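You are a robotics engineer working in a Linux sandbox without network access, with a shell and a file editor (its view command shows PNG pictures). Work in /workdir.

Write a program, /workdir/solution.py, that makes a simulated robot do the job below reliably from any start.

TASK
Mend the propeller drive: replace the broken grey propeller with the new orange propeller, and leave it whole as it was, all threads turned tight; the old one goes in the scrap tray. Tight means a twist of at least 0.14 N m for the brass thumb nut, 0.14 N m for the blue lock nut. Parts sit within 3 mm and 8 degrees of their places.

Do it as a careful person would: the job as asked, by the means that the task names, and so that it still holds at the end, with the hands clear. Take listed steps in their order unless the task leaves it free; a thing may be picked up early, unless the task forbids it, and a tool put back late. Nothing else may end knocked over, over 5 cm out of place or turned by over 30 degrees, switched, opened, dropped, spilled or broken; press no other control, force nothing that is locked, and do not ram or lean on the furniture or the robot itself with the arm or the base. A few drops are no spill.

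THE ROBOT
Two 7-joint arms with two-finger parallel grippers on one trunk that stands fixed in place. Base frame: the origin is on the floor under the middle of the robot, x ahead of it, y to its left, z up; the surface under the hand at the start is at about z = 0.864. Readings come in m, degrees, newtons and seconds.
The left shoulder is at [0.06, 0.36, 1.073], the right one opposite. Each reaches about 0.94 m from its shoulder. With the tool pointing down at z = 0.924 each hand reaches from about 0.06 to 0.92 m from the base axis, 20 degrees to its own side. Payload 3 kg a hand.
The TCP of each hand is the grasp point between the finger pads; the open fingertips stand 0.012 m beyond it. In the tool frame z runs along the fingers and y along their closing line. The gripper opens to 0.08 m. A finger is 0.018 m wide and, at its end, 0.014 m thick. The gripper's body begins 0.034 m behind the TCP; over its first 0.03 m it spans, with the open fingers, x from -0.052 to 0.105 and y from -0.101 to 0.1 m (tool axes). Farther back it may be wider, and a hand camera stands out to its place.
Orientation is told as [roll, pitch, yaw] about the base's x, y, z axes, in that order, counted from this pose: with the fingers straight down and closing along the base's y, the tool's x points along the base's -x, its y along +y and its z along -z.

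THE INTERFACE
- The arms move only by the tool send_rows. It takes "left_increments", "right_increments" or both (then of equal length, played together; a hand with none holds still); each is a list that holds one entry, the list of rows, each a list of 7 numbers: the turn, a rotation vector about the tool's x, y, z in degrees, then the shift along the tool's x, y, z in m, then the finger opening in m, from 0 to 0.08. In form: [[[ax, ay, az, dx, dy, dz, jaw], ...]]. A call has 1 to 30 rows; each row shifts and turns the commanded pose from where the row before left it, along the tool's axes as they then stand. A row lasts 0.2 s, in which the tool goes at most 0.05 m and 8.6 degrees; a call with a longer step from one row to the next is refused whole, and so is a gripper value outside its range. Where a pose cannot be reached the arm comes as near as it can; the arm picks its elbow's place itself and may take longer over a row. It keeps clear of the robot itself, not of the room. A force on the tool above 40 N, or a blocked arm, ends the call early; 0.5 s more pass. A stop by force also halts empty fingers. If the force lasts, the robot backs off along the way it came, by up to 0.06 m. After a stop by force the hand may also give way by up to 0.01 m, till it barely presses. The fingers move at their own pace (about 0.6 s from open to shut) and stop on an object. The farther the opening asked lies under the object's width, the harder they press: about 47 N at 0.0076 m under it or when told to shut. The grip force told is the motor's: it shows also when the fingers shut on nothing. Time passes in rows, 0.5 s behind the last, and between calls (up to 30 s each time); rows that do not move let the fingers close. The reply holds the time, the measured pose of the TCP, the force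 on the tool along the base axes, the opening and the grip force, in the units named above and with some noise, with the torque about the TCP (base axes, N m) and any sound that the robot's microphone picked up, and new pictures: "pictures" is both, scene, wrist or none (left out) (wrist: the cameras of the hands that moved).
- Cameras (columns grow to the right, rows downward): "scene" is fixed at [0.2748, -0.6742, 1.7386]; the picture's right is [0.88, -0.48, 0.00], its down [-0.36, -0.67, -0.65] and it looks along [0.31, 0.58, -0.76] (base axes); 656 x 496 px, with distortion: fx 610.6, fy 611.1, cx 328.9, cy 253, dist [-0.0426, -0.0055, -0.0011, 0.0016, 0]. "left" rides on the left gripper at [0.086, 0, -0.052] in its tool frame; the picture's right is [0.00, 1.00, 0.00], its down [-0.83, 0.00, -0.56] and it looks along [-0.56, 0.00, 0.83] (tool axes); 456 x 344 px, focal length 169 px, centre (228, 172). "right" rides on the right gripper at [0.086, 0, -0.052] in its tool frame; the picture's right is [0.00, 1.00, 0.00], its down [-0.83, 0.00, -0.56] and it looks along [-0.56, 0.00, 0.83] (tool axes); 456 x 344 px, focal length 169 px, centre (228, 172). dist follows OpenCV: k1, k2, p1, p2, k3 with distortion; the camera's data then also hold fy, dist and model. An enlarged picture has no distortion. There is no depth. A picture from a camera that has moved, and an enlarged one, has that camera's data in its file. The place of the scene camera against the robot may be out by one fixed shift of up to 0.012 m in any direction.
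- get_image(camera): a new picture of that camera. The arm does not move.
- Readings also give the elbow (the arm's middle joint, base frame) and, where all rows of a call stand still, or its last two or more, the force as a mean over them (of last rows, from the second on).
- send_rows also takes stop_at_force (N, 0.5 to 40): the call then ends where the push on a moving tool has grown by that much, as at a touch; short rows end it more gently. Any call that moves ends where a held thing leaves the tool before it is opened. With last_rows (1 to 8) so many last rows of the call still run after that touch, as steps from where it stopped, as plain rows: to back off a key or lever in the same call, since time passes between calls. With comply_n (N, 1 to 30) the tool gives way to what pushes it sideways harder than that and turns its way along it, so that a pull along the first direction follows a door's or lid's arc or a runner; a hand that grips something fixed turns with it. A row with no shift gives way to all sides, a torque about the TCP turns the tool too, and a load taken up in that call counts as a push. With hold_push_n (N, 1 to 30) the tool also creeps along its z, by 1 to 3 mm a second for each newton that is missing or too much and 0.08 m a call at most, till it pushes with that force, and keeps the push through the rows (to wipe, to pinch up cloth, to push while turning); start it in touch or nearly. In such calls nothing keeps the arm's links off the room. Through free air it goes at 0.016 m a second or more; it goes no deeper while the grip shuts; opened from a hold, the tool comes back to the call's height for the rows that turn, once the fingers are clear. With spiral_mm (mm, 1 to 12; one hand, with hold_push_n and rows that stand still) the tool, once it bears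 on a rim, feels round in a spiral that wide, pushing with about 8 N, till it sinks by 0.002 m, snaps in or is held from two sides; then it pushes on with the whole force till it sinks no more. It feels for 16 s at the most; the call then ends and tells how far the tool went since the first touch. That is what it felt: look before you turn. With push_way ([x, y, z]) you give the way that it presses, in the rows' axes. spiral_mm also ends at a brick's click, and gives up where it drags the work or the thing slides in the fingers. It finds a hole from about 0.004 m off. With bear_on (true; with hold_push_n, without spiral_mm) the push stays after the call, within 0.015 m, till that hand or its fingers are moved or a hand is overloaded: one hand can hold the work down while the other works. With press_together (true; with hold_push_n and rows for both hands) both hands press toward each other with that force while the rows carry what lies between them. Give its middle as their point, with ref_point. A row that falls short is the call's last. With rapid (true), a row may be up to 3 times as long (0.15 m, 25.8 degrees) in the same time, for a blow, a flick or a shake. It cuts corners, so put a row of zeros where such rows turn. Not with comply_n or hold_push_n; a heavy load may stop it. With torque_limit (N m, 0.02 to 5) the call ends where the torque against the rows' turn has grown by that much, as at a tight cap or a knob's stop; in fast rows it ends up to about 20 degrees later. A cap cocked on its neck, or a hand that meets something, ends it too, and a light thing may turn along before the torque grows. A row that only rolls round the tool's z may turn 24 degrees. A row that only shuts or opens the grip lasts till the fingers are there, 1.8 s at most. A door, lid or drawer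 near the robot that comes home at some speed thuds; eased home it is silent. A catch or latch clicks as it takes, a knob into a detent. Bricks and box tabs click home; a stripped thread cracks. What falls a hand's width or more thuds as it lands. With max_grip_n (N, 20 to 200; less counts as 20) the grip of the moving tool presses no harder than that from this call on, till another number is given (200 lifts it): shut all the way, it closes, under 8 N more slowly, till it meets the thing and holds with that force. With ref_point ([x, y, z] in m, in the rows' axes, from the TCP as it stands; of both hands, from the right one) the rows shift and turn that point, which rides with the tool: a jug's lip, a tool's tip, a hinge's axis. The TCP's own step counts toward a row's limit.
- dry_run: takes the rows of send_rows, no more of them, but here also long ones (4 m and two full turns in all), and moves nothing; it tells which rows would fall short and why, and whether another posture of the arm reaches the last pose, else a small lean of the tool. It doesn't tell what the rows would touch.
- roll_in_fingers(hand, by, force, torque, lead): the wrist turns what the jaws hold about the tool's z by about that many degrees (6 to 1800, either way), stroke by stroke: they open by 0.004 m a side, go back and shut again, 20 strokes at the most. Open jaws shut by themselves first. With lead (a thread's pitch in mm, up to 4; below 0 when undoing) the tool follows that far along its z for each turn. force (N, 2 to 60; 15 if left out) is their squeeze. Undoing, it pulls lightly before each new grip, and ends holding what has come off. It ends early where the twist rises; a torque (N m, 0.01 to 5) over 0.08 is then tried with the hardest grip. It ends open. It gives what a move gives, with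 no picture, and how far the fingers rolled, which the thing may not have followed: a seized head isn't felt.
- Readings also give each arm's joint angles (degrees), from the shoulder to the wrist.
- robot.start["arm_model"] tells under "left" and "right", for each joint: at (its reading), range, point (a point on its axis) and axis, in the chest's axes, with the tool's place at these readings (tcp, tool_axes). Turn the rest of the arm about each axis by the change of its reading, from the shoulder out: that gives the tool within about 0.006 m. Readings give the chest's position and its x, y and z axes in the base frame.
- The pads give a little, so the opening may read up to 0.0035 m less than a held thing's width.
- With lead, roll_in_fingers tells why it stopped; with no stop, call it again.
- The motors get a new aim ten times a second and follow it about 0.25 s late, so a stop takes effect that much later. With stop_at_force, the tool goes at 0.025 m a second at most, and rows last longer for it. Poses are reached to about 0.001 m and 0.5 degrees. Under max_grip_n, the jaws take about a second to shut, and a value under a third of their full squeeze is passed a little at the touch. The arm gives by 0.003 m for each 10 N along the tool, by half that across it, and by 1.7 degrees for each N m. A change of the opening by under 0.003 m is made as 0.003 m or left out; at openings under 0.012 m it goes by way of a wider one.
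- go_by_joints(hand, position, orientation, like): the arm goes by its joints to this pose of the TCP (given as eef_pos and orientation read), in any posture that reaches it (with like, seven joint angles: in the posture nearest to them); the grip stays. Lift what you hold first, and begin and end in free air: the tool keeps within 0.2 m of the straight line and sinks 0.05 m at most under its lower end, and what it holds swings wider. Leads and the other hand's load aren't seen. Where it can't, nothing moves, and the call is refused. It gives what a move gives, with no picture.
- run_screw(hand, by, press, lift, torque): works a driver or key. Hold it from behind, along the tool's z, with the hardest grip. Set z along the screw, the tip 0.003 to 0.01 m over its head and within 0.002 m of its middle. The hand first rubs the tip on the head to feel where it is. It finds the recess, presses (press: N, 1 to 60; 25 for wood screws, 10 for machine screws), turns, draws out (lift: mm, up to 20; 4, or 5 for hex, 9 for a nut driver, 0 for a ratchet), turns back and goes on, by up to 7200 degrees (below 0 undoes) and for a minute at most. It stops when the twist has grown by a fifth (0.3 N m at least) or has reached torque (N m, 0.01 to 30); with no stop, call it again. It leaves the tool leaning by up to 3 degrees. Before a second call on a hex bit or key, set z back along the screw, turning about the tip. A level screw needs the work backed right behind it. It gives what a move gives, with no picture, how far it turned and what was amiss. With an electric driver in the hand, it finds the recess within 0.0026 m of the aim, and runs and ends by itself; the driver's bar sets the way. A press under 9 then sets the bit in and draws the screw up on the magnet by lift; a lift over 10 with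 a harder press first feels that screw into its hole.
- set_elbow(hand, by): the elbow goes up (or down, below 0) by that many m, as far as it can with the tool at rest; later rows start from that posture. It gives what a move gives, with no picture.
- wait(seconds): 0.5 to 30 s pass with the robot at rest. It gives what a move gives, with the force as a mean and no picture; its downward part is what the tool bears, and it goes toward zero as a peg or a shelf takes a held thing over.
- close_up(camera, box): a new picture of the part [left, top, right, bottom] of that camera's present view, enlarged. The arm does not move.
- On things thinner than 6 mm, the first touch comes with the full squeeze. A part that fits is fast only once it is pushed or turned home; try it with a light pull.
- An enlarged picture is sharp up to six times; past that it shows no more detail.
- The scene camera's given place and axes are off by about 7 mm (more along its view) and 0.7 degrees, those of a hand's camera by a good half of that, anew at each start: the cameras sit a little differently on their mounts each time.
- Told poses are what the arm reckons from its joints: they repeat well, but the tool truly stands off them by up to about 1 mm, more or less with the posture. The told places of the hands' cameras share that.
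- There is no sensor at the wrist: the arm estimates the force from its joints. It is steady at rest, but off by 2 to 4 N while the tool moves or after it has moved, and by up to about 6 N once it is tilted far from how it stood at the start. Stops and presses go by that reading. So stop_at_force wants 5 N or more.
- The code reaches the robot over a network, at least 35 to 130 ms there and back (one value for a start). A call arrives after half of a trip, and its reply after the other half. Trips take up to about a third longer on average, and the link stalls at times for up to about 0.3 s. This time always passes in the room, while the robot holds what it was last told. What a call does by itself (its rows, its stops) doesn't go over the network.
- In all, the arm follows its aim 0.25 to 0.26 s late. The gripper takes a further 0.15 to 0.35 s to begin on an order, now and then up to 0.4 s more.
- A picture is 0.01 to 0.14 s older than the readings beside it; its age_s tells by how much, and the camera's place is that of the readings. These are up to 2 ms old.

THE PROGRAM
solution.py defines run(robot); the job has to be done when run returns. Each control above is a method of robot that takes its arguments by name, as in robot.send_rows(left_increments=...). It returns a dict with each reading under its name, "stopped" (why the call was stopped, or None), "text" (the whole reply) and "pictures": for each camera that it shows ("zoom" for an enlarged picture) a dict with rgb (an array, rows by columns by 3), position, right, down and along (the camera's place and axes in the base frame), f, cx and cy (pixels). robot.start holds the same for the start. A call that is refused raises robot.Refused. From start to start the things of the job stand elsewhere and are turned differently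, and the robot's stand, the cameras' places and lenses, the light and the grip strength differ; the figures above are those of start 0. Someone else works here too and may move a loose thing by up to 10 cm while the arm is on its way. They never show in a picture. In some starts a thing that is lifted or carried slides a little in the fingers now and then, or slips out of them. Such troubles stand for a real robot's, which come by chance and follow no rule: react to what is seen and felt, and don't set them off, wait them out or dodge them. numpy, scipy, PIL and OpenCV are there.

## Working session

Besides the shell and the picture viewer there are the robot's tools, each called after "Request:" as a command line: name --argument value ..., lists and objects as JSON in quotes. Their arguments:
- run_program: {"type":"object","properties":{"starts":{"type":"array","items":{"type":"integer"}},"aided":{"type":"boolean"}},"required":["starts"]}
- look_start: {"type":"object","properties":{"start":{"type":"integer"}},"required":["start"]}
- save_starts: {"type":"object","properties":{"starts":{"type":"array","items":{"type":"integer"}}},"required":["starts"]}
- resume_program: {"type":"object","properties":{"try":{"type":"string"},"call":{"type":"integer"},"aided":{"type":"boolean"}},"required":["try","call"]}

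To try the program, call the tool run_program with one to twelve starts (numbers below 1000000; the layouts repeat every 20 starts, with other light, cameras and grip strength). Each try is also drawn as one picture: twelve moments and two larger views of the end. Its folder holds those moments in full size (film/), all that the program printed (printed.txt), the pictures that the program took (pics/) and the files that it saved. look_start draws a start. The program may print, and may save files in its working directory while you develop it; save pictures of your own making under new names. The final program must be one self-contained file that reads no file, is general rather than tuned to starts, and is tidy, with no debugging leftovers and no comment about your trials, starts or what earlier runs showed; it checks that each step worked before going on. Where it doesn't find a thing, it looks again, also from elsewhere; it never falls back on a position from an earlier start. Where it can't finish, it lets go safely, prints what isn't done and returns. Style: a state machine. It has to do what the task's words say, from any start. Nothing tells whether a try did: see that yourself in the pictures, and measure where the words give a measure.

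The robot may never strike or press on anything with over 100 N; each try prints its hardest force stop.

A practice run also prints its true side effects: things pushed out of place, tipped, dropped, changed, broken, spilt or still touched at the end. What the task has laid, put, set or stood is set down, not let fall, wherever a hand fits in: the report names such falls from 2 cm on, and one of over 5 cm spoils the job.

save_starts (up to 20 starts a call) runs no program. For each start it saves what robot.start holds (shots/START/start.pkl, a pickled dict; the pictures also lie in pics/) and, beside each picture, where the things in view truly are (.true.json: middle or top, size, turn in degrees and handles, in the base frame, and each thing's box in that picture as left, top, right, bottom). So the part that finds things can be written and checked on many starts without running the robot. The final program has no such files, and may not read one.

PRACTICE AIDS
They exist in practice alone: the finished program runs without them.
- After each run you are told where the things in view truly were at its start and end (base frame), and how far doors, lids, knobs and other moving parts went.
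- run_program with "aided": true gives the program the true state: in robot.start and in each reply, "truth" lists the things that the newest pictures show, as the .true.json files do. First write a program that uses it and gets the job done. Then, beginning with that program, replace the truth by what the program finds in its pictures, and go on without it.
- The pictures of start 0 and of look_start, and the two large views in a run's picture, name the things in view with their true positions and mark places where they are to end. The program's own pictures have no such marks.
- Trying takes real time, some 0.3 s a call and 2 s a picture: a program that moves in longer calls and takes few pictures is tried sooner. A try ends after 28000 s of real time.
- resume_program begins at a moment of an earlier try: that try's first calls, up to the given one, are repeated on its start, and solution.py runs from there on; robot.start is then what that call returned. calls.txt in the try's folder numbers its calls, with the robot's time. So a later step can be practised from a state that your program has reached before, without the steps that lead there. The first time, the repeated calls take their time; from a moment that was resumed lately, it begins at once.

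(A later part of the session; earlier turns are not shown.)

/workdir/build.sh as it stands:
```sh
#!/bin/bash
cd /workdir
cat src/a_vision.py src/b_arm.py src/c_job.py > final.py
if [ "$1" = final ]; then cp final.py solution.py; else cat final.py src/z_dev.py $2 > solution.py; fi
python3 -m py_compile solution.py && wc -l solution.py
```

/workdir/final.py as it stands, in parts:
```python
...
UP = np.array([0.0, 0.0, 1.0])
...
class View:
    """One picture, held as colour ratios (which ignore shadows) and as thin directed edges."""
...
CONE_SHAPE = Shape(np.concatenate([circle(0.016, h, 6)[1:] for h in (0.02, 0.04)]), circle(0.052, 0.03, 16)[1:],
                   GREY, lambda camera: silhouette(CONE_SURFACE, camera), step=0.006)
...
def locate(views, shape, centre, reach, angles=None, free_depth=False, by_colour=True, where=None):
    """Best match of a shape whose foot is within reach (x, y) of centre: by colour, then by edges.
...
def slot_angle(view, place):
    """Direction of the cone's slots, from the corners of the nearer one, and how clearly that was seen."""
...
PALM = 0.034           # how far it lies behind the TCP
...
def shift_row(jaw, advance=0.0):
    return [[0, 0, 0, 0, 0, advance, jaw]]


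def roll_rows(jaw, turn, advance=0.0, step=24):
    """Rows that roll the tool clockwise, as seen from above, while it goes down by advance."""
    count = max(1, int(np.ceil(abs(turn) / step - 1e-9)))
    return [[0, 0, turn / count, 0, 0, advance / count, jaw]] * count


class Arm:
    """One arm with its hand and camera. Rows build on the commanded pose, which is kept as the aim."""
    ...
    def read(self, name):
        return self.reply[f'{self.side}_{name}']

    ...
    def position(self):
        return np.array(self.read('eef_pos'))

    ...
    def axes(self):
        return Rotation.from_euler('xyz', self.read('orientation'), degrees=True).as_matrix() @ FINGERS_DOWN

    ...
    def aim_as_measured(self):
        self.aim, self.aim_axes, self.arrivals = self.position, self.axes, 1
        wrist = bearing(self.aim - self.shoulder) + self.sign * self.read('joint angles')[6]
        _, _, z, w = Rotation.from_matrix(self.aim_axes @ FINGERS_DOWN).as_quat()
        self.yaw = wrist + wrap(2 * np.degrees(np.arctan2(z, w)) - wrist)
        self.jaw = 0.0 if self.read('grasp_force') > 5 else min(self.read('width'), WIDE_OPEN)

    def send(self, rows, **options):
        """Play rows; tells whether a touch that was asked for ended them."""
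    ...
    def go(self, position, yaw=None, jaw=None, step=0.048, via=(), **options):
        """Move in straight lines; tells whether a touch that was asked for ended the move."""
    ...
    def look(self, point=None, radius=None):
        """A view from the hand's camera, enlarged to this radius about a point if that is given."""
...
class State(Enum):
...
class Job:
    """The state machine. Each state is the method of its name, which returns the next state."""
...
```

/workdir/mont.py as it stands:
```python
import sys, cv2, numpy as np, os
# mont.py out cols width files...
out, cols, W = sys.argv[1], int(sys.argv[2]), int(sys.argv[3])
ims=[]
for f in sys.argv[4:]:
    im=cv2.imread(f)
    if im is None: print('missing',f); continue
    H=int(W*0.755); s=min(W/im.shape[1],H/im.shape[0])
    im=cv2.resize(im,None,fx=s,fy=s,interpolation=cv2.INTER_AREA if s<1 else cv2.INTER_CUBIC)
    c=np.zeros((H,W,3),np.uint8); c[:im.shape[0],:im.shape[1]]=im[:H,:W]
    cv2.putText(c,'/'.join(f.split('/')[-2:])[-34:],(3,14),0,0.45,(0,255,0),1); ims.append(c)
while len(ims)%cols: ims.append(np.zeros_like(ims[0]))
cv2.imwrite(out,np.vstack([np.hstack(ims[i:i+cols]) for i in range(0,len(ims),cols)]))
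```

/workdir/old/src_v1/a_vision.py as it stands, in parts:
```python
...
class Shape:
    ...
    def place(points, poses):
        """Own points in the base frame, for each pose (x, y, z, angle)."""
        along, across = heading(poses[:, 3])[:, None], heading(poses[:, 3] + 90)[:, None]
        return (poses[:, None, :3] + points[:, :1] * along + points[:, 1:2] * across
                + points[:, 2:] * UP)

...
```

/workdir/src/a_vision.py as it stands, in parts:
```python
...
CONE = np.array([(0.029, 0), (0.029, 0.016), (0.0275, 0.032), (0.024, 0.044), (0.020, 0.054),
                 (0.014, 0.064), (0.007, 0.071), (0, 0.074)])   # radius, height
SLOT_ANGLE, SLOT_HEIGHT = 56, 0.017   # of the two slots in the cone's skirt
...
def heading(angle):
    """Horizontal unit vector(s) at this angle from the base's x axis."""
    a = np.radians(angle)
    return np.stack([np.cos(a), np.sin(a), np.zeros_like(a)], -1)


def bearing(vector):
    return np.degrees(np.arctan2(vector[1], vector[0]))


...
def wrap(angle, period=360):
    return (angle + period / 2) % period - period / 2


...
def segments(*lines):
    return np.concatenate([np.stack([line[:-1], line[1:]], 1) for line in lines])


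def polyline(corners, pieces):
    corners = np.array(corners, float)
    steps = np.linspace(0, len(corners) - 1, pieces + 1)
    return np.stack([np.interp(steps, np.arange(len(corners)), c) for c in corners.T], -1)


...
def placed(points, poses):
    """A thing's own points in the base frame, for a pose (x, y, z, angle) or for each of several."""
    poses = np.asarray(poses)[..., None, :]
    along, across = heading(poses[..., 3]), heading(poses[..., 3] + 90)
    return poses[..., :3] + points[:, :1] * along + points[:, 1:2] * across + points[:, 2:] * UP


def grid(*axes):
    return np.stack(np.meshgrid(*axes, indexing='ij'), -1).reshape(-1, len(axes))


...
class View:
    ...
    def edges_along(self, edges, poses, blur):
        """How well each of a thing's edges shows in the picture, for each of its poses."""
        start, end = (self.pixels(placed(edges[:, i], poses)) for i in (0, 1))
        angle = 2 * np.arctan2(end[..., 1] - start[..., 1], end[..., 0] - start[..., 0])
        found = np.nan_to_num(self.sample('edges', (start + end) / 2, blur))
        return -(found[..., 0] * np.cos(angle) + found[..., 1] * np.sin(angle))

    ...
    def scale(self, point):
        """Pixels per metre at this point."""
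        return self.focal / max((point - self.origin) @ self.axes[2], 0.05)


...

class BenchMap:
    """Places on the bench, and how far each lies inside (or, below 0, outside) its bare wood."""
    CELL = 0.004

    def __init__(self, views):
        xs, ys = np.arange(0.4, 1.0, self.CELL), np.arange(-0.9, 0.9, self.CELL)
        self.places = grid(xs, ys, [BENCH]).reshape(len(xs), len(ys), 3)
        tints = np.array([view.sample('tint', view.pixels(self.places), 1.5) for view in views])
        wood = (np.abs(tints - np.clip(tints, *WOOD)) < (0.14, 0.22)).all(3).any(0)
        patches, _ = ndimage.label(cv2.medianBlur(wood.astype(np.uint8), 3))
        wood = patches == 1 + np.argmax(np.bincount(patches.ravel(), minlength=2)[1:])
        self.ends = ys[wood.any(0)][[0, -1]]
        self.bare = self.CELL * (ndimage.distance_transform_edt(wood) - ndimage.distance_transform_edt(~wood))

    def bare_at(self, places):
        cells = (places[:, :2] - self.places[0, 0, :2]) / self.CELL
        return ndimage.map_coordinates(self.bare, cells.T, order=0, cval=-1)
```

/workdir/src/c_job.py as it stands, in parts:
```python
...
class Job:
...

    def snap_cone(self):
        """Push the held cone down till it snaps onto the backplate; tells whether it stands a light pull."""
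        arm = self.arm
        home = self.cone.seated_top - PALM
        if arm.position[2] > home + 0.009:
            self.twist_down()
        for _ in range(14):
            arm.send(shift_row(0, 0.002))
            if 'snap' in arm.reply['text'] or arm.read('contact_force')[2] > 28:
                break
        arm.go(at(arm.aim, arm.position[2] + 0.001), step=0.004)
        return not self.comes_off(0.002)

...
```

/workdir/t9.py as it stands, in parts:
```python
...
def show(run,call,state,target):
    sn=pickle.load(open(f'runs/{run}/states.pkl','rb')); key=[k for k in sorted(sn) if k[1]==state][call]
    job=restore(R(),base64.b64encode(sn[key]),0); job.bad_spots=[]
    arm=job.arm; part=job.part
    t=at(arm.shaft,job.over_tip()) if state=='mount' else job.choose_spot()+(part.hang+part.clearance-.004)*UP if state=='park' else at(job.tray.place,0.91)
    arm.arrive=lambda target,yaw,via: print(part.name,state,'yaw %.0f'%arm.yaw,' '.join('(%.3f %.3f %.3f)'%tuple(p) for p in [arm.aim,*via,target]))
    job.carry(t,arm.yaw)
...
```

```bash
cd /workdir && python3 mont.py tmp/m.png 2 640 runs/049_start81/pics/042_zoom.png runs/049_start81/pics/480_zoom.png runs/049_start80/pics/042_zoom.png $(ls runs/049_start80/pics/*zoom.png | tail -1); sed -n 425,461p runs/049_start81/calls.txt | tr '\n' '|'; sed -n 1,345p src/a_vision.py
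```

```text
missing runs/049_start80/pics/042_zoom.png
425 720.1 s send_rows|426 721.3 s send_rows|427 722.3 s send_rows|428 725.6 s send_rows|429 727.0 s send_rows|430 727.0 s close_up|431 728.2 s send_rows|432 728.9 s send_rows|433 732.1 s send_rows|434 733.6 s send_rows|435 734.8 s send_rows|436 736.6 s send_rows|437 738.0 s send_rows|438 742.8 s send_rows|439 744.7 s send_rows|440 747.3 s send_rows|441 748.5 s send_rows|442 749.2 s send_rows|443 750.0 s send_rows|444 750.8 s send_rows|445 751.5 s send_rows|446 752.3 s send_rows|447 753.1 s send_rows|448 754.2 s send_rows|449 755.2 s send_rows|450 756.0 s send_rows|451 757.6 s send_rows|452 758.5 s send_rows|453 759.3 s send_rows|454 760.0 s send_rows|455 760.8 s send_rows|456 763.7 s send_rows|457 764.9 s send_rows|458 766.0 s send_rows|459 767.6 s send_rows|460 769.9 s send_rows|461 770.7 s send_rows|"""Replace the broken propeller of the propeller drive.

The hand on the tray's side takes off the spinner cone, the blue lock nut, the brass thumb nut and
the washer, stands them on the bench and lays the old propeller in the tray. The hand nearer to the
new propeller sets that on the shaft. Then the parts go back on in the reverse order. A part that
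gets lost is looked for, stood up or turned over if need be, and its step is taken up again.

Things are found by matching their shapes in the pictures of the hand cameras. Heights and the
exact line of the shaft are felt with the fingers. Lengths are in metres, angles in degrees.
"""
from contextlib import suppress
from dataclasses import dataclass
from enum import Enum, auto
from typing import NamedTuple

import cv2
import numpy as np
from scipy import ndimage
from scipy.spatial import KDTree
from scipy.spatial.transform import Rotation

BENCH = 0.864           # height of the bench top
PLATE = BENCH + 0.112   # height of the drive's backplate, until it has been felt
STAND = BENCH + 0.020   # height at which the new propeller rests on its stand
UP = np.array([0.0, 0.0, 1.0])

WOOD = (-0.45, -1.25), (-0.25, -0.75)   # the bench's range of log(green / red), log(blue / red)
GREY, RED, ORANGE = (0.25, 0.7), (-0.9, -0.5), (-0.35, -0.6)   # colours as against the bench
BRASS, BLUE = (-0.05, -0.75), (0.8, 1.9)

BORE, HUB = 0.0043, 0.0147   # radii
CONE = np.array([(0.029, 0), (0.029, 0.016), (0.0275, 0.032), (0.024, 0.044), (0.020, 0.054),
                 (0.014, 0.064), (0.007, 0.071), (0, 0.074)])   # radius, height
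SLOT_ANGLE, SLOT_HEIGHT = 56, 0.017   # of the two slots in the cone's skirt
BLADE_TIP = 0.127
COWL = np.array([(0.055, -0.1), (0.05, -0.072), (0.046, -0.04), (0.032, 0), (0, 0)])
BLADE = np.array([(0.016, 0.0062, 0.004), (0.035, 0.0088, 0.0045), (0.057, 0.0122, 0.004),
                  (0.076, 0.012, 0.0032), (0.095, 0.0105, 0.0022), (0.115, 0.007, 0.001)])


# ---------------------------------------------------------------------------------------- seeing

def heading(angle):
    """Horizontal unit vector(s) at this angle from the base's x axis."""
    a = np.radians(angle)
    return np.stack([np.cos(a), np.sin(a), np.zeros_like(a)], -1)


def bearing(vector):
    return np.degrees(np.arctan2(vector[1], vector[0]))


def at(place, height):
    return np.array([place[0], place[1], height], float)


def wrap(angle, period=360):
    return (angle + period / 2) % period - period / 2


def distance(places, place):
    """As seen from above."""
    return np.linalg.norm(np.subtract(places, place)[..., :2], axis=-1)


def circle(radius, height, count, x=0.0):
    return radius * heading(np.linspace(0, 360, count + 1)) + [x, 0, height]


def segments(*lines):
    return np.concatenate([np.stack([line[:-1], line[1:]], 1) for line in lines])


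def polyline(corners, pieces):
    corners = np.array(corners, float)
    steps = np.linspace(0, len(corners) - 1, pieces + 1)
    return np.stack([np.interp(steps, np.arange(len(corners)), c) for c in corners.T], -1)


def evenly(points, step=None, count=None):
    """Points at equal distances along a line: this many, or no farther apart than the step."""
    way = np.cumsum([0, *np.linalg.norm(np.diff(points, axis=0), axis=1)])
    marks = np.linspace(0, way[-1], count or int(way[-1] / step) + 2)
    return np.stack([np.interp(marks, way, c) for c in np.transpose(points)], -1)


def rectangle(x, y, height, pieces):
    corners = [(x, y, height), (-x, y, height), (-x, -y, height), (x, -y, height), (x, y, height)]
    return polyline(corners, pieces)


def revolved(profile, pieces, count):
    """Points on a round surface whose profile is given as (radius, height) corners."""
    return np.concatenate([circle(radius, height, count)[1:] for radius, height in polyline(profile, pieces)])


def placed(points, poses):
    """A thing's own points in the base frame, for a pose (x, y, z, angle) or for each of several."""
    poses = np.asarray(poses)[..., None, :]
    along, across = heading(poses[..., 3]), heading(poses[..., 3] + 90)
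    return poses[..., :3] + points[:, :1] * along + points[:, 1:2] * across + points[:, 2:] * UP


def grid(*axes):
    return np.stack(np.meshgrid(*axes, indexing='ij'), -1).reshape(-1, len(axes))


def mean_of_seen(samples):
    """Mean of each row, without the samples outside the picture; not a number if most are."""
    seen = np.isfinite(samples).sum(1)
    return np.where(seen > 0.35 * samples.shape[1], np.nansum(samples, 1) / np.maximum(seen, 1), np.nan)


class View:
    """One picture, held as colour ratios (which ignore shadows) and as thin directed edges."""

    def __init__(self, picture, shift=0.0):
        self.origin = np.array(picture['position']) + shift
        self.axes = np.array([picture['right'], picture['down'], picture['along']])
        self.focal = picture['f']
        self.middle = np.array([picture['cx'], picture['cy']]) - 0.5
        smooth = cv2.GaussianBlur(picture['rgb'].astype(np.float32), (0, 0), 1.0)
        red, green, blue = cv2.split(np.log(smooth + 3))
        self.tint = np.dstack([green - red, blue - red])
        self.edges = self.thin_edges(np.log(smooth + 8))
        self.blurred = {}

    @staticmethod
    def thin_edges(image):
        """Edge pixels as vectors of twice the gradient's angle, so that polarity drops out."""
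        dx, dy = (cv2.Sobel(image, cv2.CV_32F, *order, ksize=5) for order in ((1, 0), (0, 1)))
        double = np.dstack([(dx * dx - dy * dy).sum(2), 2 * (dx * dy).sum(2)])
        power = np.linalg.norm(double, axis=2)
        angle = 0.5 * np.arctan2(double[..., 1], double[..., 0])
        v, u = np.indices(power.shape, dtype=np.float32)
        ridge = np.ones(power.shape, bool)
        for side in (-1, 1):
            ridge &= power >= cv2.remap(power, u + side * np.cos(angle), v + side * np.sin(angle),
                                        cv2.INTER_LINEAR)
        return double * (ridge / (power + 8 * np.median(power) + 2))[..., None]

    def pixels(self, points):
        local = (points - self.origin) @ self.axes.T
        return self.middle + self.focal * local[..., :2] / np.maximum(local[..., 2:], 0.01)

    def sample(self, layer, pixels, blur):
        """Values of a layer at pixels (rows x columns x 2); not a number outside the picture."""
        blur = round(float(np.clip(blur, 1, 12)) * 2) / 2
        if (layer, blur) not in self.blurred:
            gain = blur * np.sqrt(2 * np.pi) if layer == 'edges' else 1
            self.blurred[layer, blur] = cv2.GaussianBlur(getattr(self, layer), (0, 0), blur) * float(gain)
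        return cv2.remap(self.blurred[layer, blur], pixels.astype(np.float32), None,
                         cv2.INTER_LINEAR, borderValue=(np.nan, np.nan))

    def edges_along(self, edges, poses, blur):
        """How well each of a thing's edges shows in the picture, for each of its poses."""
        start, end = (self.pixels(placed(edges[:, i], poses)) for i in (0, 1))
        angle = 2 * np.arctan2(end[..., 1] - start[..., 1], end[..., 0] - start[..., 0])
        found = np.nan_to_num(self.sample('edges', (start + end) / 2, blur))
        return -(found[..., 0] * np.cos(angle) + found[..., 1] * np.sin(angle))

    def clear_of(self, points, places):
        """Which of these places, all at one height, are seen clear of the things at these points."""
        rays = points - self.origin
        shadows = self.origin + rays * (places[0, 2] - self.origin[2]) / np.minimum(rays[:, 2:], -0.01)
        return KDTree(shadows).query(places)[0] > 0.009

    def scale(self, point):
        """Pixels per metre at this point."""
        return self.focal / max((point - self.origin) @ self.axes[2], 0.05)


class Shape:
    """A thing's look in its own frame: points on it and around it, their colour contrast, its edges.

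    `outline` gives the edges for a camera at a given place in that frame. With `faint`, weak edges
    count as much as strong ones, so that a few strong ones cannot make up for the rest.
    """

    def __init__(self, face, around, contrast, outline, step, turn_step=0, faint=False):
        self.face, self.around = np.array(face, float), np.array(around, float)
        self.contrast = np.array(contrast)
        self.outline, self.step, self.turn_step, self.faint = outline, step, turn_step, faint

    def colour_match(self, view, poses, blur):
        """About 1 where the points on the thing have its colour and those around it have not."""
        face, around = (view.sample('tint', view.pixels(placed(points, poses)), blur)
                        for points in (self.face, self.around))
        wood = np.clip(mean_of_seen(around), *WOOD)[:, None]
        size = np.linalg.norm(self.contrast)

        def share(tints):
            found = (tints - wood) / size
            along = found @ self.contrast / size
            aside = np.linalg.norm(found - along[..., None] * self.contrast / size, axis=2)
            match = np.minimum(along, 0.9 + 0.1 * along) - aside - np.maximum(along - 1.8, 0)
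            return mean_of_seen(np.maximum(match, 0))

        return np.nan_to_num(share(face) - share(around))

    def edge_match(self, view, poses, blur):
        middle = poses.mean(0)
        camera = Rotation.from_euler('z', -middle[3], degrees=True).apply(view.origin - middle[:3])
        match = view.edges_along(self.outline(camera), poses, blur)
        return (0.84 * np.tanh(2.5 * match) if self.faint else match).mean(1)


def silhouette(surface, camera):
    """The hull of a surface as a camera above it sees it."""
    shadow = (surface[:, :2] - camera[:2]) * camera[2] / (camera[2] - surface[:, 2:])
    hull = cv2.convexHull((1000 * shadow).astype(np.float32), returnPoints=False)[:, 0]
    return segments(surface[np.append(hull, hull[0])])


def ring_shape(radius, height, contrast):
    edges = segments(circle(radius, height, 36), circle(BORE, height, 16))
    return Shape(circle(0.68 * radius, height, 10)[1:], circle(radius + 0.012, height / 2, 14)[1:],
                 contrast, lambda camera: edges, step=0.003)


def lying_shape(profile, middle, contrast, droop=0):
    """A round part on its side: its top droops toward x, and this height of it is over the origin."""
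    radius, length = profile[0][0], profile[-1][1]
    turn = Rotation.from_euler('y', 90 + droop, degrees=True)
    surface = turn.apply(revolved(profile, 21, 48) - middle * UP)
    axis = -surface[:, 2].min() * UP

    def lay(points):
        return turn.apply(points - middle * UP) + axis

    def outline(camera):
        hull = silhouette(surface + axis, camera)[:, 0]
        level = middle + turn.apply(UP) @ (camera - axis)
        rims = [] if 0 < level < length else [lay(circle(*profile[0 if level < 0 else -1], 24))]
        return segments(evenly([*hull, hull[0]], count=49), *rims)

    face = lay(grid([0], radius * np.array([-0.4, 0, 0.4]), middle + length * np.array([-0.2, 0, 0.2])))
    around = lay(rectangle(length / 2 + 0.018, radius + 0.014, 0, 16)[1:, ::-1] + length / 2 * UP)
    return Shape(face, around, contrast, outline, step=radius / 4.5, turn_step=4, faint=True)


def propeller_shape(contrast, first, last, hub=True, tilt=0):
    """A propeller whose blades show between these two of their stations; one of them may rest high."""
    spots = [end * r for end in (-1, 1) for r in np.linspace(BLADE[first, 0] + 0.004, BLADE[last, 0] - 0.006, 5)]
    face = [(x, 0, 0) for x in spots]
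    around = [(x, y, 0) for x in spots for y in (-0.026, 0.026)]
    edge = polyline(BLADE[first:last + 1], 4 * (last - first))
    lines = [edge * [end, end * side, side] for end in (-1, 1) for side in (-1, 1)]
    if hub:
        face += [(x, y, 0.006) for x in (-0.004, 0.004) for y in (-0.011, 0.011)]
        lines += [circle(HUB, 0.006, 32), circle(BORE, 0.006, 16),
                  circle(0.0022, 0.006, 8, -0.0095), circle(0.0022, 0.006, 8, 0.0095)]
    turn = Rotation.from_euler('y', tilt, degrees=True)
    face, around, *lines = (turn.apply(points) + 0.006 * UP for points in (face, around, *lines))
    edges = segments(*lines)
    return Shape(face, around, contrast, lambda camera: edges, step=0.006, turn_step=np.degrees(0.006 / spots[-1]))


CONE_SURFACE = revolved(CONE, 28, 72)
TRAY_RIM = rectangle(0.145, 0.05, 0.02, 64)
CONE_SHAPE = Shape(np.concatenate([circle(0.016, h, 6)[1:] for h in (0.02, 0.04)]), circle(0.052, 0.03, 16)[1:],
                   GREY, lambda camera: silhouette(CONE_SURFACE, camera), step=0.006)
DRIVE_SHAPE = Shape(np.concatenate([circle(0.04, h, 12)[4:9] for h in (-0.04, -0.025)]),
                    circle(0.085, -0.04, 16)[1:], RED, CONE_SHAPE.outline, step=0.008)
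BLADES_SHAPE = propeller_shape(GREY, 1, 3, hub=False)
TRAY_SHAPE = Shape(rectangle(0.13, 0.036, 0.012, 16)[1:], rectangle(0.18, 0.08, 0.012, 24)[1:], GREY,
                   lambda camera: segments(TRAY_RIM), step=0.012, turn_step=6)


class Found(NamedTuple):
    place: np.ndarray
    angle: float
    colour: float
    edges: float

    @property
    def score(self):
        return self.colour + 2 * self.edges

    @property
    def convincing(self):
        return self.edges > 0.33 and self.score > 1.15


def best(matches):
    return max(matches, key=lambda match: match.score)


def locate(views, shape, centre, reach, angles=None, free_depth=False, by_colour=True, where=None):
    """Best match of a shape whose foot is within reach (x, y) of centre: by colour, then by edges.

    With free_depth its size in the first view tells how far away it is, rather than its height.
    `where` tells which places come into question. Unless by_colour, all colours count as middling.
    """
    def colour_match(poses, step):
        if not by_colour:
            return np.full(len(poses), 0.48)
        return np.mean([shape.colour_match(view, poses, min(0.4 * step * view.scale(centre), 3))
                        for view in views], 0)

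    def edge_match(poses, step):
        return np.mean([shape.edge_match(view, poses, 0.8 * step * view.scale(poses[0, :3]))
                        for view in views], 0)

    spacing = shape.step if by_colour else shape.step / 2
    spans = [c + np.arange(-r, r + 1e-6, spacing) for c, r in zip(centre, reach)]
    poses = grid(*spans, [centre[2]], np.arange(0, 180, shape.turn_step or 180) if angles is None else angles)
    scores = np.concatenate([colour_match(chunk, spacing) if by_colour else edge_match(chunk, spacing / 2)
                             for chunk in np.array_split(poses, len(poses) // 8000 + 1)])
    if where:
        scores[~where(poses)] = -9
    near = np.arange(-3, 4.0)
    matches = []
    for _ in range(4):
        pose = poses[np.argmax(scores)]
        scores[distance(poses, pose) < 4 * shape.step] = -9
        moves = grid(near * shape.step, near * shape.step, [0], np.unique(near * shape.turn_step))
        if free_depth:
            ray = np.append(pose[:3] + shape.face.mean(0) - views[0].origin, 0)
            moves = np.concatenate([moves + 0.08 * k * ray for k in near])
        for share in (0.5, 0.25, 0.12, 0.06, 0.03)[0 if by_colour else 1:]:
            trials, step = pose + share * moves, share * shape.step
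            pose = trials[np.argmax(edge_match(trials, step) + 0.3 * colour_match(trials, step))]
        step = 0.2 * shape.step
        matches.append(Found(pose[:3], pose[3], colour_match(pose[None], step)[0],
                             edge_match(pose[None], step)[0]))
    return best(matches)


def stands_out(view, shape, found, width):
    """Whether a match ends at its sides, unlike one with a long line in the picture."""
    beside = np.array([[*found.place + side * width * heading(found.angle + 90), found.angle] for side in (-1, 1)])
    return shape.edge_match(view, beside, 0.32 * shape.step * view.scale(found.place)).max() < 0.5 * found.edges


def crossing(origins, targets):
    """Where two lines of sight come nearest to each other, and by how much they miss."""
    rays = np.subtract(targets, origins)
    lengths = np.linalg.lstsq((rays * [[1], [-1]]).T, origins[1] - origins[0], rcond=None)[0]
    ends = origins + lengths[:, None] * rays
    return ends.mean(0), np.linalg.norm(ends[0] - ends[1])


def slot_angle(view, place):
    """Direction of the cone's slots, from the corners of the nearer one, and how clearly that was seen."""[ WARN:0@0.032] global loadsave.cpp:275 findDecoder imread_('runs/049_start80/pics/042_zoom.png'): can't open/read file: check file path/integrity
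```

View /workdir/tmp/m.png

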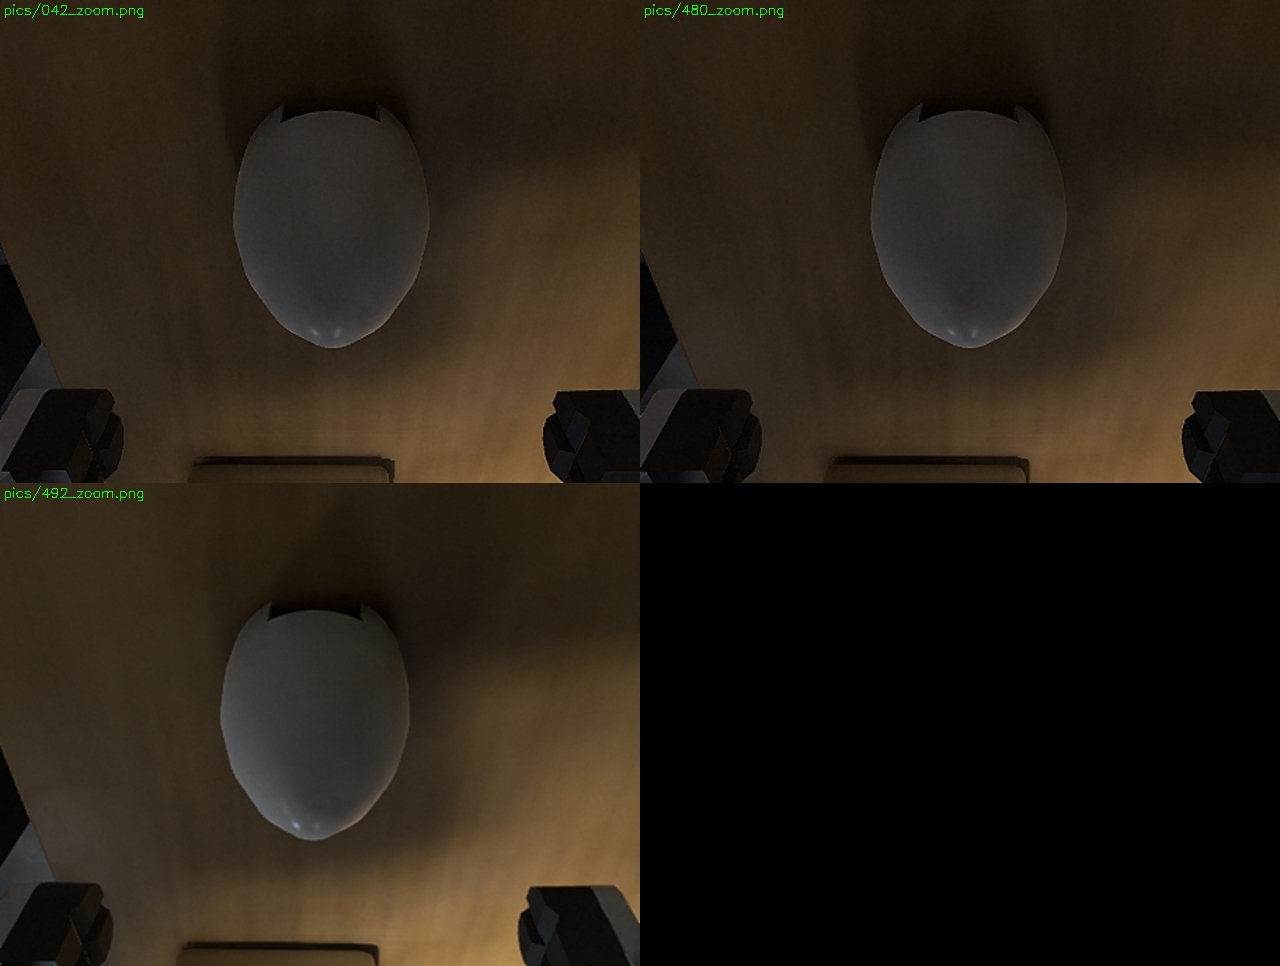

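```bash
cd /workdir && cat > solution.py <<'EOF'
def run(robot):
    r = robot.get_image(camera='left')
    print(r['left_eef_pos'], r['left_orientation'], r['left_width'])
    for t in r.get('truth', []):
        if 'cone' in t['name'] or 'new' in t['name']:
            print(t)
EOF
cat src/z_cone.py | head -70; cat src/z_dev.py | head -90
```

```text
# ---- practice drops
DROP = dict(left=None, p=0.45, rng=None, count=0, most=5)
_send, _grip = Arm.send, Arm.grip
def _g(self, part, *a, **k):
    r = _grip(self, part, *a, **k)
    if DROP['rng'] is None: DROP['rng'] = np.random.default_rng(int(self.robot.start['pictures']['scene']['rgb'].sum()))
    rng = DROP['rng']; DROP['left'] = None
    if self.robot.state.startswith(('take_off', 'pick_up')) and DROP['count'] < DROP['most'] and rng.random() < DROP.get(part.name.split()[0], DROP['p']):
        DROP['left'] = int(rng.integers(*DROP.get('rows', (4, 22))))
    return r
def _s(self, rows, **o):
    rows = np.array(rows, float)
    if self.load and DROP['left'] is not None and not o and np.linalg.norm(rows[:, 3:6], axis=1).sum() > 0.01:
        k = DROP['left']
        if k < len(rows):
            DROP['left'] = None; DROP['count'] += 1
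            rows = rows[:k + 2]; rows[k:, 6] = min(self.read('width') + 0.008, 0.08)
            load, self.load = self.load, None
            log('INJECTED DROP', load.name)
            _send(self, rows); self.load = load
            return _send(self, shift_row(0))
        DROP['left'] -= len(rows)
    return _send(self, rows, **o)
Arm.send, Arm.grip = _s, _g
DROP.update(p=0.7, most=3)
def run(robot):
    spy = Spy(robot); job = Job(spy)
    job.steps = [(job.cone, State.PARK), (job.cone, State.MOUNT)] * 2
    try: job.run()
    except Exception: log(traceback.format_exc()); raise
    finally: pickle.dump(SNAPS, open('states.pkl', 'wb'))


# ---- development harness
import pickle, sys, traceback
DEV = dict(save=True)
_log = open('log.txt', 'w')
def log(*a):
    print(*a, file=_log); _log.flush()
def _things(r):
    t = r.get('truth')
    if isinstance(t, dict): t = t.get('things', t)
    return t or []
SHORT = {'new orange propeller': 'new', 'spinner cone': 'cone', 'broken grey propeller': 'old', 'blue lock nut': 'blue', 'brass thumb nut': 'brass', 'propeller washer': 'washer', 'scrap tray': 'tray', 'propeller leaflet': 'leaf'}
class Spy:
    def __init__(s, robot):
        s._r = robot; s.n = 0; s.known = {}; s.pics = 0; s.state = ''
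    def __getattr__(s, name):
        f = getattr(s._r, name)
        if name in ('start', 'Refused'): return f
        def call(**kw):
            s.n += 1
            r = f(**kw)
            h = kw.get('hand') or kw.get('camera') or ('left' if 'left_increments' in kw else 'right')
            if name in ('get_image', 'close_up'):
                s.pics += 1; p = list(r['pictures'].values())[0]; nm = 'p%03d_%s' % (s.pics, s.state)
                if DEV['save']: pickle.dump({'pic': p, 'truth': r.get('truth')}, open(nm + '.pkl', 'wb'))
                log('  #%d %s %s %s' % (s.n, name, h, nm))
            else:
                rows = kw.get(h + '_increments'); o = {k: v for k, v in kw.items() if 'increments' not in k}
                extra = [x for x in r['text'].split('\n') if not x.startswith(('t:', 'left_', 'right_', 'chest', 'left joints allow', 'right joints allow'))]
                extra = [x.replace('; the commanded pose now lies on the row\'s line, as far along as the tool got', '').replace('the force on the tool changed by as much as was asked', 'TOUCH') for x in extra]
                log('  #%d t%.0f %s %s n%d p%s o%s F%s w%.4f g%.0f J%s %s %s' % (s.n, r['t'], name[:4], h[0], len(rows[0]) if rows else 0, r[h + '_eef_pos'], r[h + '_orientation'], r[h + '_contact_force'], r[h + '_width'], r[h + '_grasp_force'], '/'.join('%.0f' % x for x in r[h + '_joint angles']), o or '', extra or ''))
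            for a in _things(r):
                k = SHORT.get(a['name'])
                if k and 'centre' in a:
                    v = (a['centre'], a.get('yaw'), a.get('tilt'))
                    if s.known.get(k) != v: s.known[k] = v; log('        TRUE', k, *v)
            return r
        return call
LYING = []
_locate, _slot = locate, slot_angle
def locate(views, shape, centre, reach, *a, **k):
    m = _locate(views, shape, centre, reach, *a, **k)
    name = [n for n, v in globals().items() if v is shape and n.endswith('SHAPE')] or ['prop' if shape.turn_step else 'ring']
    if shape.faint: LYING.append(m); return m
    log('     LOCATE', name[0], np.round(m.place, 4), 'ang %.1f col %.2f edge %.2f' % (m.angle, m.colour, m.edges))
    return m
def slot_angle(*a):
    r = _slot(*a); log('     SLOT %.1f %.2f' % r); return r
def _wrap_state(name):
    f = getattr(Job, name)
    def g(self):
        self.robot.state = name + ('_' + self.part.name.split()[0] if self.part else '')
        log('STATE', name, self.part and self.part.name, 'call', self.robot.n); snapshot(self, name)
        try: return f(self)
        except Setback as e: log('SETBACK', e); raise
    setattr(Job, name, g)
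for _s in State:
    if _s is not State.DONE: _wrap_state(_s.name.lower())
_examine = Job.examine
def _ex(self, place, **k):
    LYING.clear(); r = _examine(self, place, **k)
    if LYING: m = best(LYING); log('     LYING', np.round(m.place, 4), 'ang %.1f col %.2f edge %.2f' % (m.angle, m.colour, m.edges), '->', r[1] is not None, self.part.lying)
    return r
Job.examine = _ex
def _logged(name):
    f = getattr(Job, name)
    def g(self):
        r = f(self); log('     POSTURE', np.round(r[0], 3), np.round(r[1:]), 'room %.3f' % self.room(r)); return r
    setattr(Job, name, g)
_logged('choose_grip'); _logged('choose_spot')
_feel_top = Job.feel_top
def _ft(self):
    z = _feel_top(self); log('     TOP %s %.4f seated %s shaft %s' % (self.part.name, z, self.part.seated_top, np.round(self.arm.shaft, 4))); return z
Job.feel_top = _ft
def run(robot):
    spy = Spy(robot); job = Job(spy)
    try: job.run()
    except Exception: log(traceback.format_exc()); raise
    finally: pickle.dump(SNAPS, open('states.pkl', 'wb'))
    log('lens', [np.round(a.lens_shift * 1000, 1) for a in job.arms])
SNAPS = {}
_PARTS = ['cone', 'blue', 'brass', 'washer', 'old', 'new']
def _enc(job, v):
    if isinstance(v, Part): return ('@part', [n for n in _PARTS if getattr(job, n) is v][0])
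    if isinstance(v, Arm): return ('@arm', job.arms.index(v))
    if isinstance(v, BenchMap): return ('@bench', _enc(job, v.bare))
    if isinstance(v, State): return ('@state', v.name)
    if isinstance(v, Grip): return ('@grip', [_enc(job, x) for x in v])
    if isinstance(v, Found): return ('@found', [_enc(job, x) for x in v])
```

Request:
resume_program --try "049_start81" --call 438 --aided true

```text
start 81: the program crashed; ended at 743 s after 1 calls; force stops 0; side effects: spinner cone is still touched; picture: runs/050_start81/film.png
truly, at the start (base frame, m): new orange propeller middle [0.63, -0.28, 0.89], turned -90.0 degrees; spinner cone middle [0.675, 0.02, 1.013], turned -90.0 degrees; broken grey propeller middle [0.675, 0.038, 0.982], turned -90.0 degrees; scrap tray top [0.645, 0.36, 0.868], turned -90.0 degrees; propeller leaflet middle [0.807, -0.302, 0.997], turned -93.0 degrees
truly, at the end (base frame, m): new orange propeller middle [0.675, 0.019, 0.982], turned -91.0 degrees; propeller washer middle [0.675, 0.019, 0.991], turned -73.0 degrees; brass thumb nut middle [0.675, 0.02, 0.999], turned 51.0 degrees; blue lock nut middle [0.675, 0.02, 1.01], turned 49.0 degrees; spinner cone middle [0.675, 0.02, 1.086], turned -99.0 degrees; broken grey propeller middle [0.645, 0.381, 0.874], turned -90.0 degrees; scrap tray top [0.645, 0.36, 0.868], turned -90.0 degrees; propeller leaflet middle [0.807, -0.302, 0.997], turned -93.0 degrees; upper right workbench drawer middle [0.732, -0.119, 0.72], slid to 0.0 (shut 0.0, open 0.3); scrap tray middle [0.645, 0.36, 0.875], turned -90.0 degrees
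truly, parts that move: upper right workbench drawer slides from 0 (shut) to 300 (open) mm: 0 at the start, 0 to 0 on the way, 0 at the end; lower right workbench drawer slides from 0 (shut) to 300 (open) mm: 0 at the start, 0 to 0 on the way, 0 at the end; vice jaw slides from 0 (shut) to 80 (open) mm: 0 at the start, 0 to 0 on the way, 0 at the end; upper left workbench drawer slides from 0 (shut) to 300 (open) mm: 0 at the start, 0 to 0 on the way, 0 at the end; lower left workbench drawer slides from 0 (shut) to 300 (open) mm: 0 at the start, 0 to 0 on the way, 0 at the end; vice handle turns from 0 (shut) to 7200 (open) degrees: 0 at the start, 0 to 0 on the way, 0 at the end
Traceback (most recent call last):
  File "solution.py", line 3, in run
    print(r['left_eef_pos'], r['left_orientation'], r['left_width'])
          ~^^^^^^^^^^^^^^^^
KeyError: 'left_eef_pos'
```

```bash
cd /workdir && cat final.py > solution.py && cat >> solution.py <<'EOF'


import pickle
def run(robot):
    start = dict(robot.start)
    class R:
        pass
    r = robot.send_rows(left_increments=[[[0, 0, 0, 0, 0, 0, 0]]], pictures='wrist')
    arm = Arm.__new__(Arm)
    arm.robot, arm.side, arm.reply, arm.sign = robot, 'left', r, 1
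    arm.shoulder = np.array([0.06, 0.36, 1.073]); arm.load = None; arm.lost_under = 0; arm.tilt = (0, 0)
    arm.aim_as_measured()
    lens = r['pictures']['left']
    arm.lens_place = arm.axes.T @ (lens['position'] - arm.position)
    arm.lens_axes = np.array([lens['right'], lens['down'], lens['along']]) @ arm.axes
    arm.lens_size, arm.focal = np.array(lens['rgb'].shape[1::-1]), lens['f']
    arm.lens_shift = np.zeros(3)
    out = []
    for drop in (0, 0.049, 0.018):
        arm.go(arm.aim - drop * UP, step=0.008)
        foot = arm.position - 0.04 * UP
        view = arm.look(foot + 0.02 * UP, 0.05)
        t = robot.get_image(camera='left')['truth']
        cone = [a for a in t if 'cone' in a['name']][0]
        print(arm.position, arm.yaw, cone)
        for dz in (0, -0.002, -0.004, -0.006):
            print('  ', dz, slot_angle(view, foot + dz * UP))
EOF
```

```text
(no output)
```

Request:
resume_program --try "049_start81" --call 438 --aided true

```text
start 81: the program ran to its end; ended at 748 s after 10 calls; force stops 0; side effects: spinner cone is still touched; picture: runs/051_start81/film.png
truly, at the start (base frame, m): new orange propeller middle [0.63, -0.28, 0.89], turned -90.0 degrees; spinner cone middle [0.675, 0.02, 1.013], turned -90.0 degrees; broken grey propeller middle [0.675, 0.038, 0.982], turned -90.0 degrees; scrap tray top [0.645, 0.36, 0.868], turned -90.0 degrees; propeller leaflet middle [0.807, -0.302, 0.997], turned -93.0 degrees
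truly, at the end (base frame, m): new orange propeller middle [0.675, 0.019, 0.982], turned -91.0 degrees; spinner cone middle [0.676, 0.02, 1.023], turned -92.0 degrees; broken grey propeller middle [0.645, 0.381, 0.874], turned -90.0 degrees; scrap tray top [0.645, 0.36, 0.868], turned -90.0 degrees; upper right workbench drawer middle [0.732, -0.119, 0.72], slid to 0.0 (shut 0.0, open 0.3); propeller leaflet middle [0.807, -0.302, 0.997], turned -93.0 degrees; scrap tray middle [0.645, 0.36, 0.875], turned -90.0 degrees; lower right workbench drawer middle [0.732, -0.119, 0.626], slid to 0.0 (shut 0.0, open 0.3); balsa sheet middle [0.966, 0.32, 0.872], turned -88.0 degrees
truly, parts that move: upper right workbench drawer slides from 0 (shut) to 300 (open) mm: 0 at the start, 0 to 0 on the way, 0 at the end; lower right workbench drawer slides from 0 (shut) to 300 (open) mm: 0 at the start, 0 to 0 on the way, 0 at the end
[0.675  0.0196 1.0933] -90.19999999999999 {'name': 'spinner cone', 'centre': [0.676, 0.02, 1.091], 'size': [0.058, 0.058, 0.074], 'yaw': -92.0, 'tilt': 0, 'foot_top_z': [1.054, 1.128]}
   0 (np.float64(27.367524445288794), np.float64(0.2201330048747279))
   -0.002 (np.float64(27.367524445288794), np.float64(0.2201330048747279))
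   -0.004 (np.float64(83.8675244452888), np.float64(0.5069518523898844))
   -0.006 (np.float64(83.3675244452888), np.float64(0.6235588165245493))
[0.6749 0.0191 1.0434] -90.19999999999999 {'name': 'spinner cone', 'centre': [0.676, 0.02, 1.041], 'size': [0.058, 0.058, 0.074], 'yaw': -92.0, 'tilt': 0, 'foot_top_z': [1.004, 1.078]}
   0 (np.float64(36.60395253244516), np.float64(0.09089637801123876))
   -0.002 (np.float64(36.60395253244516), np.float64(0.0908963780112388))
   -0.004 (np.float64(36.60395253244516), np.float64(0.13119947540085722))
   -0.006 (np.float64(80.10395253244516), np.float64(0.6392752965972471))
[0.6749 0.0188 1.0257] -90.19999999999999 {'name': 'spinner cone', 'centre': [0.676, 0.02, 1.023], 'size': [0.058, 0.058, 0.074], 'yaw': -92.0, 'tilt': 0, 'foot_top_z': [0.986, 1.06]}
   0 (np.float64(86.23535624915597), np.float64(0.09541987030361905))
   -0.002 (np.float64(142.23535624915598), np.float64(0.16546026529494126))
   -0.004 (np.float64(86.23535624915597), np.float64(0.20649735327623855))
   -0.006 (np.float64(86.23535624915597), np.float64(0.786385194336524))
```

```bash
cd /workdir && python3 mont.py tmp/m.png 3 520 runs/051_start81/pics/*zoom.png; ls runs/051_start81/pics
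```

```text
492_left.json
492_left.png
494_zoom.json
494_zoom.png
495_left.json
495_left.png
497_zoom.json
497_zoom.png
498_left.json
498_left.png
500_zoom.json
500_zoom.png
501_left.json
501_left.png
```

View /workdir/tmp/m.png

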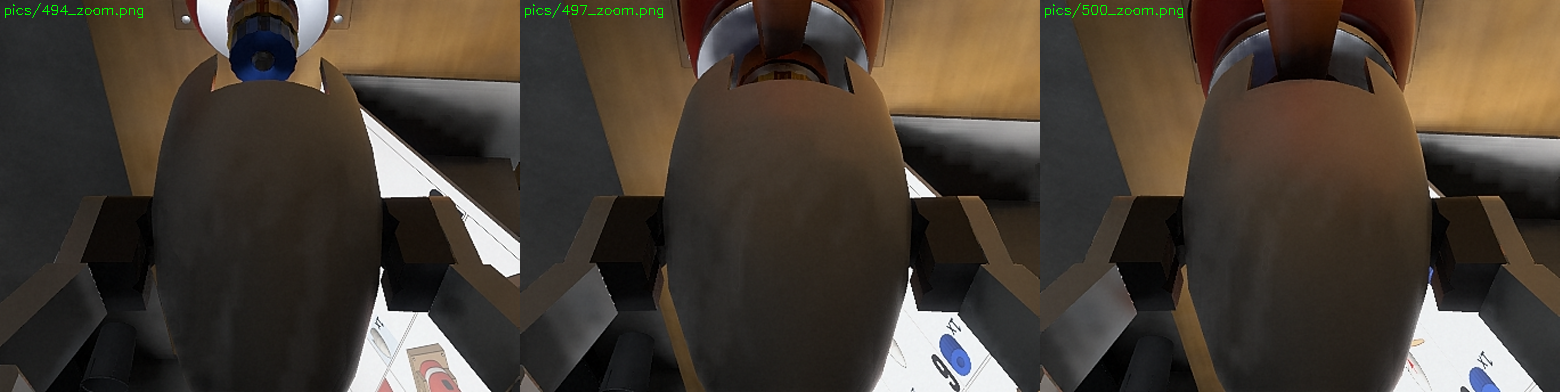

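```bash
cd /workdir && cat > tmp/t_slot.py <<'EOF'
import sys, json, time
sys.path.insert(0, '/workdir')
from final import *
def load(f):
    d = json.load(open(f.replace('.png', '.json')))
    d = d.get('camera', d) if isinstance(d.get('camera'), dict) else d
    d['rgb'] = cv2.imread(f)[..., ::-1]
    return d
for f, tcp in (('494', (0.675, 0.0196, 1.0933)), ('497', (0.6749, 0.0191, 1.0434)), ('500', (0.6749, 0.0188, 1.0257))):
    d = load(f'runs/051_start81/pics/{f}_zoom.png')
    if f == '494': print({k: v for k, v in d.items() if k != 'rgb'})
    v = View(d); foot = np.array(tcp) - 0.04 * UP
    t = time.time()
    found = locate([v], CONE_SHAPE, foot, (0.012, 0.012), free_depth=True, by_colour=False)
    print(f, foot, found, slot_angle(v, found.place), time.time() - t)
EOF
python3 tmp/t_slot.py
```

```text
{'position': [0.6752, 0.1061, 1.1453], 'right': [1.0, -0.0026, -0.0], 'down': [-0.0022, -0.8267, 0.5627], 'along': [-0.0014, -0.5627, -0.8267], 'f': 372.0, 'cx': 226.9, 'cy': 66.3, 'age_s': 0.03}
494 [0.675  0.0196 1.0533] Found(place=array([0.67710496, 0.012234  , 1.0518616 ]), angle=np.float64(0.0), colour=np.float64(0.48), edges=np.float64(0.3643052831125768)) (np.float64(153.16262744061004), np.float64(0.08981951224862444)) 0.10157084465026855
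497 [0.6749 0.0191 1.0034] Found(place=array([0.67709312, 0.02438496, 1.00409664]), angle=np.float64(0.0), colour=np.float64(0.48), edges=np.float64(0.5921152227222312)) (np.float64(87.61963918775304), np.float64(0.6815245554786679)) 0.10236334800720215
500 [0.6749 0.0188 0.9857] Found(place=array([0.67695456, 0.02850544, 0.9853528 ]), angle=np.float64(0.0), colour=np.float64(0.48), edges=np.float64(0.5269698109070352)) (np.float64(76.7326577922197), np.float64(0.20691580544009777)) 0.1032876968383789
```

```bash
cd /workdir && python3 - <<'EOF'
p='src/a_vision.py'
s=open(p).read()
i=s.index('def slot_angle(view, place):'); j=s.index('class BenchMap:')
new='''def slot_corner(view, poses, side):
    """How clearly a corner of the cone's slot shows where each pose points, with the slot to this side."""
    radius, blur = CONE[0, 0], 0.0004 * view.scale(poses[:, :3].mean(0))
    wall = polyline([(radius, 0, 0.001), (radius, 0, SLOT_HEIGHT - 0.001)], 12)
    roof = radius * heading(side * np.linspace(2, 22, 13)) + SLOT_HEIGHT * UP
    matches = [view.edges_along(segments(line), poses, blur).mean(1) for line in (wall, roof)]
    return np.sqrt(np.maximum(matches, 0).prod(0))


def slot_angle(view, place):
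    """Direction of the cone's slots, from the corners of the nearer one, and how clearly that was seen."""
    poses = grid(*place[:2, None], place[2] + np.linspace(-0.002, 0.002, 5),
                 bearing(view.origin - place) + np.arange(-36, 36.1, 0.5))
    corners = []
    for side in (-1, 1):
        scores = slot_corner(view, poses, side)
        corners.append((scores.max(), poses[np.argmax(scores), 3] + side * SLOT_ANGLE / 2))
    (_, other), (clearness, angle) = sorted(corners)
    return (angle + other) / 2 if abs(angle - other) < 8 else angle, clearness


def held_slot_angle(view, place):
    """The same for a held cone. It may have slid from this place, and a blade is in view: both corners must show."""
    facing = bearing(view.origin - place)
    shifts = grid(np.linspace(-0.006, 0.006, 7), [0], np.linspace(-0.016, 0.008, 41))
    poses = np.concatenate([np.insert(placed(shifts, [*place, facing]), 3, facing + turn, 1)
                            for turn in range(-30, 31)])
    scores = np.minimum(*(slot_corner(view, poses - (0, 0, 0, side * SLOT_ANGLE / 2), side) for side in (-1, 1)))
    return poses[np.argmax(scores), 3], scores.max()


'''
s=s[:i]+new+s[j:]
open(p,'w').write(s)

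p='src/c_job.py'
s=open(p).read()
old="""        home = self.cone.seated_top - PALM
        if arm.position[2] > home + 0.009:
"""
new="""        home = self.cone.seated_top - PALM
        self.align_slots()
        if arm.position[2] > home + 0.009:
"""
assert s.count(old)==1
s=s.replace(old,new)
old="""    def snap_cone(self):
"""
new="""    def align_slots(self):
        \"\"\"Bring the slots of the held cone in line with the blades, since it can turn in the fingers.\"\"\"
        arm = self.arm
        for _ in range(2):
            foot = arm.position - self.cone.hang * UP
            angle, clearness = held_slot_angle(arm.look(foot + 0.02 * UP, 0.05), foot)
            turn = wrap(self.blades - angle, 180)
            if clearness < 0.35 or abs(turn) < 3:
                return
            arm.send(shift_row(0, -0.002) + roll_rows(0, -turn, step=3) + shift_row(0, 0.002))

    def snap_cone(self):
"""
assert s.count(old)==1
s=s.replace(old,new)
open(p,'w').write(s)
EOF
./build.sh final >/dev/null && sed -i 's/    found = locate.*/    v = View(d, np.array([-0.002, 0, 0]))/; s/    print(f, foot, found.*/    print(f, held_slot_angle(v, foot), time.time() - t)/' tmp/t_slot.py && python3 tmp/t_slot.py | tail -3
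```

```text
494 (np.float64(88.192110065816), np.float64(0.6850458405231575)) 0.18392205238342285
497 (np.float64(86.92404535277275), np.float64(0.6434538590867744)) 0.18515539169311523
500 (np.float64(87.05846210584878), np.float64(0.621949333605683)) 0.18430185317993164
```

```bash
cd /workdir && cat > tmp/z_turn.py <<'EOF'


# dev: the cone is gripped askew
_choose, _slot, _seat = Job.choose_grip, held_slot_angle, Job.seat
T = {}
def _true(robot):
    c = [a for a in robot.get_image(camera='left')['truth'] if 'cone' in a['name']]
    return c and c[0]['yaw'] % 180
def _askew(self):
    grip = _choose(self)
    if self.part is self.cone and self.goal is State.MOUNT:
        d = float(T['rng'].choice([-1, 1]) * T['turns'].pop() if T['turns'] else 0)
        T['log'].append(f'| d{d:+.0f}')
        grip = grip._replace(yaw=grip.yaw + d)
    return grip
def held_slot_angle(view, place):
    a, c = _slot(view, place)
    T['log'].append(f'{a % 180:.0f}/{_true(T["robot"])}({c:.2f})')
    return a, c
def _s(self):
    r = _seat(self)
    if self.part is self.cone: T['log'].append(f'end {_true(T["robot"])}')
    return r
Job.choose_grip, Job.seat = _askew, _s
def run(robot):
    T.update(robot=robot, rng=np.random.default_rng(int(robot.start['pictures']['scene']['rgb'].sum())), turns=[26, 17, 10, 6], log=[])
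    job = Job(robot)
    job.steps += [(job.cone, State.PARK), (job.cone, State.MOUNT)] * 3
    job.run()
    print('blades %.1f' % job.blades, ' '.join(T['log']))
EOF
cat final.py tmp/z_turn.py > solution.py && python3 -m py_compile solution.py
```

```text
(no output)
```

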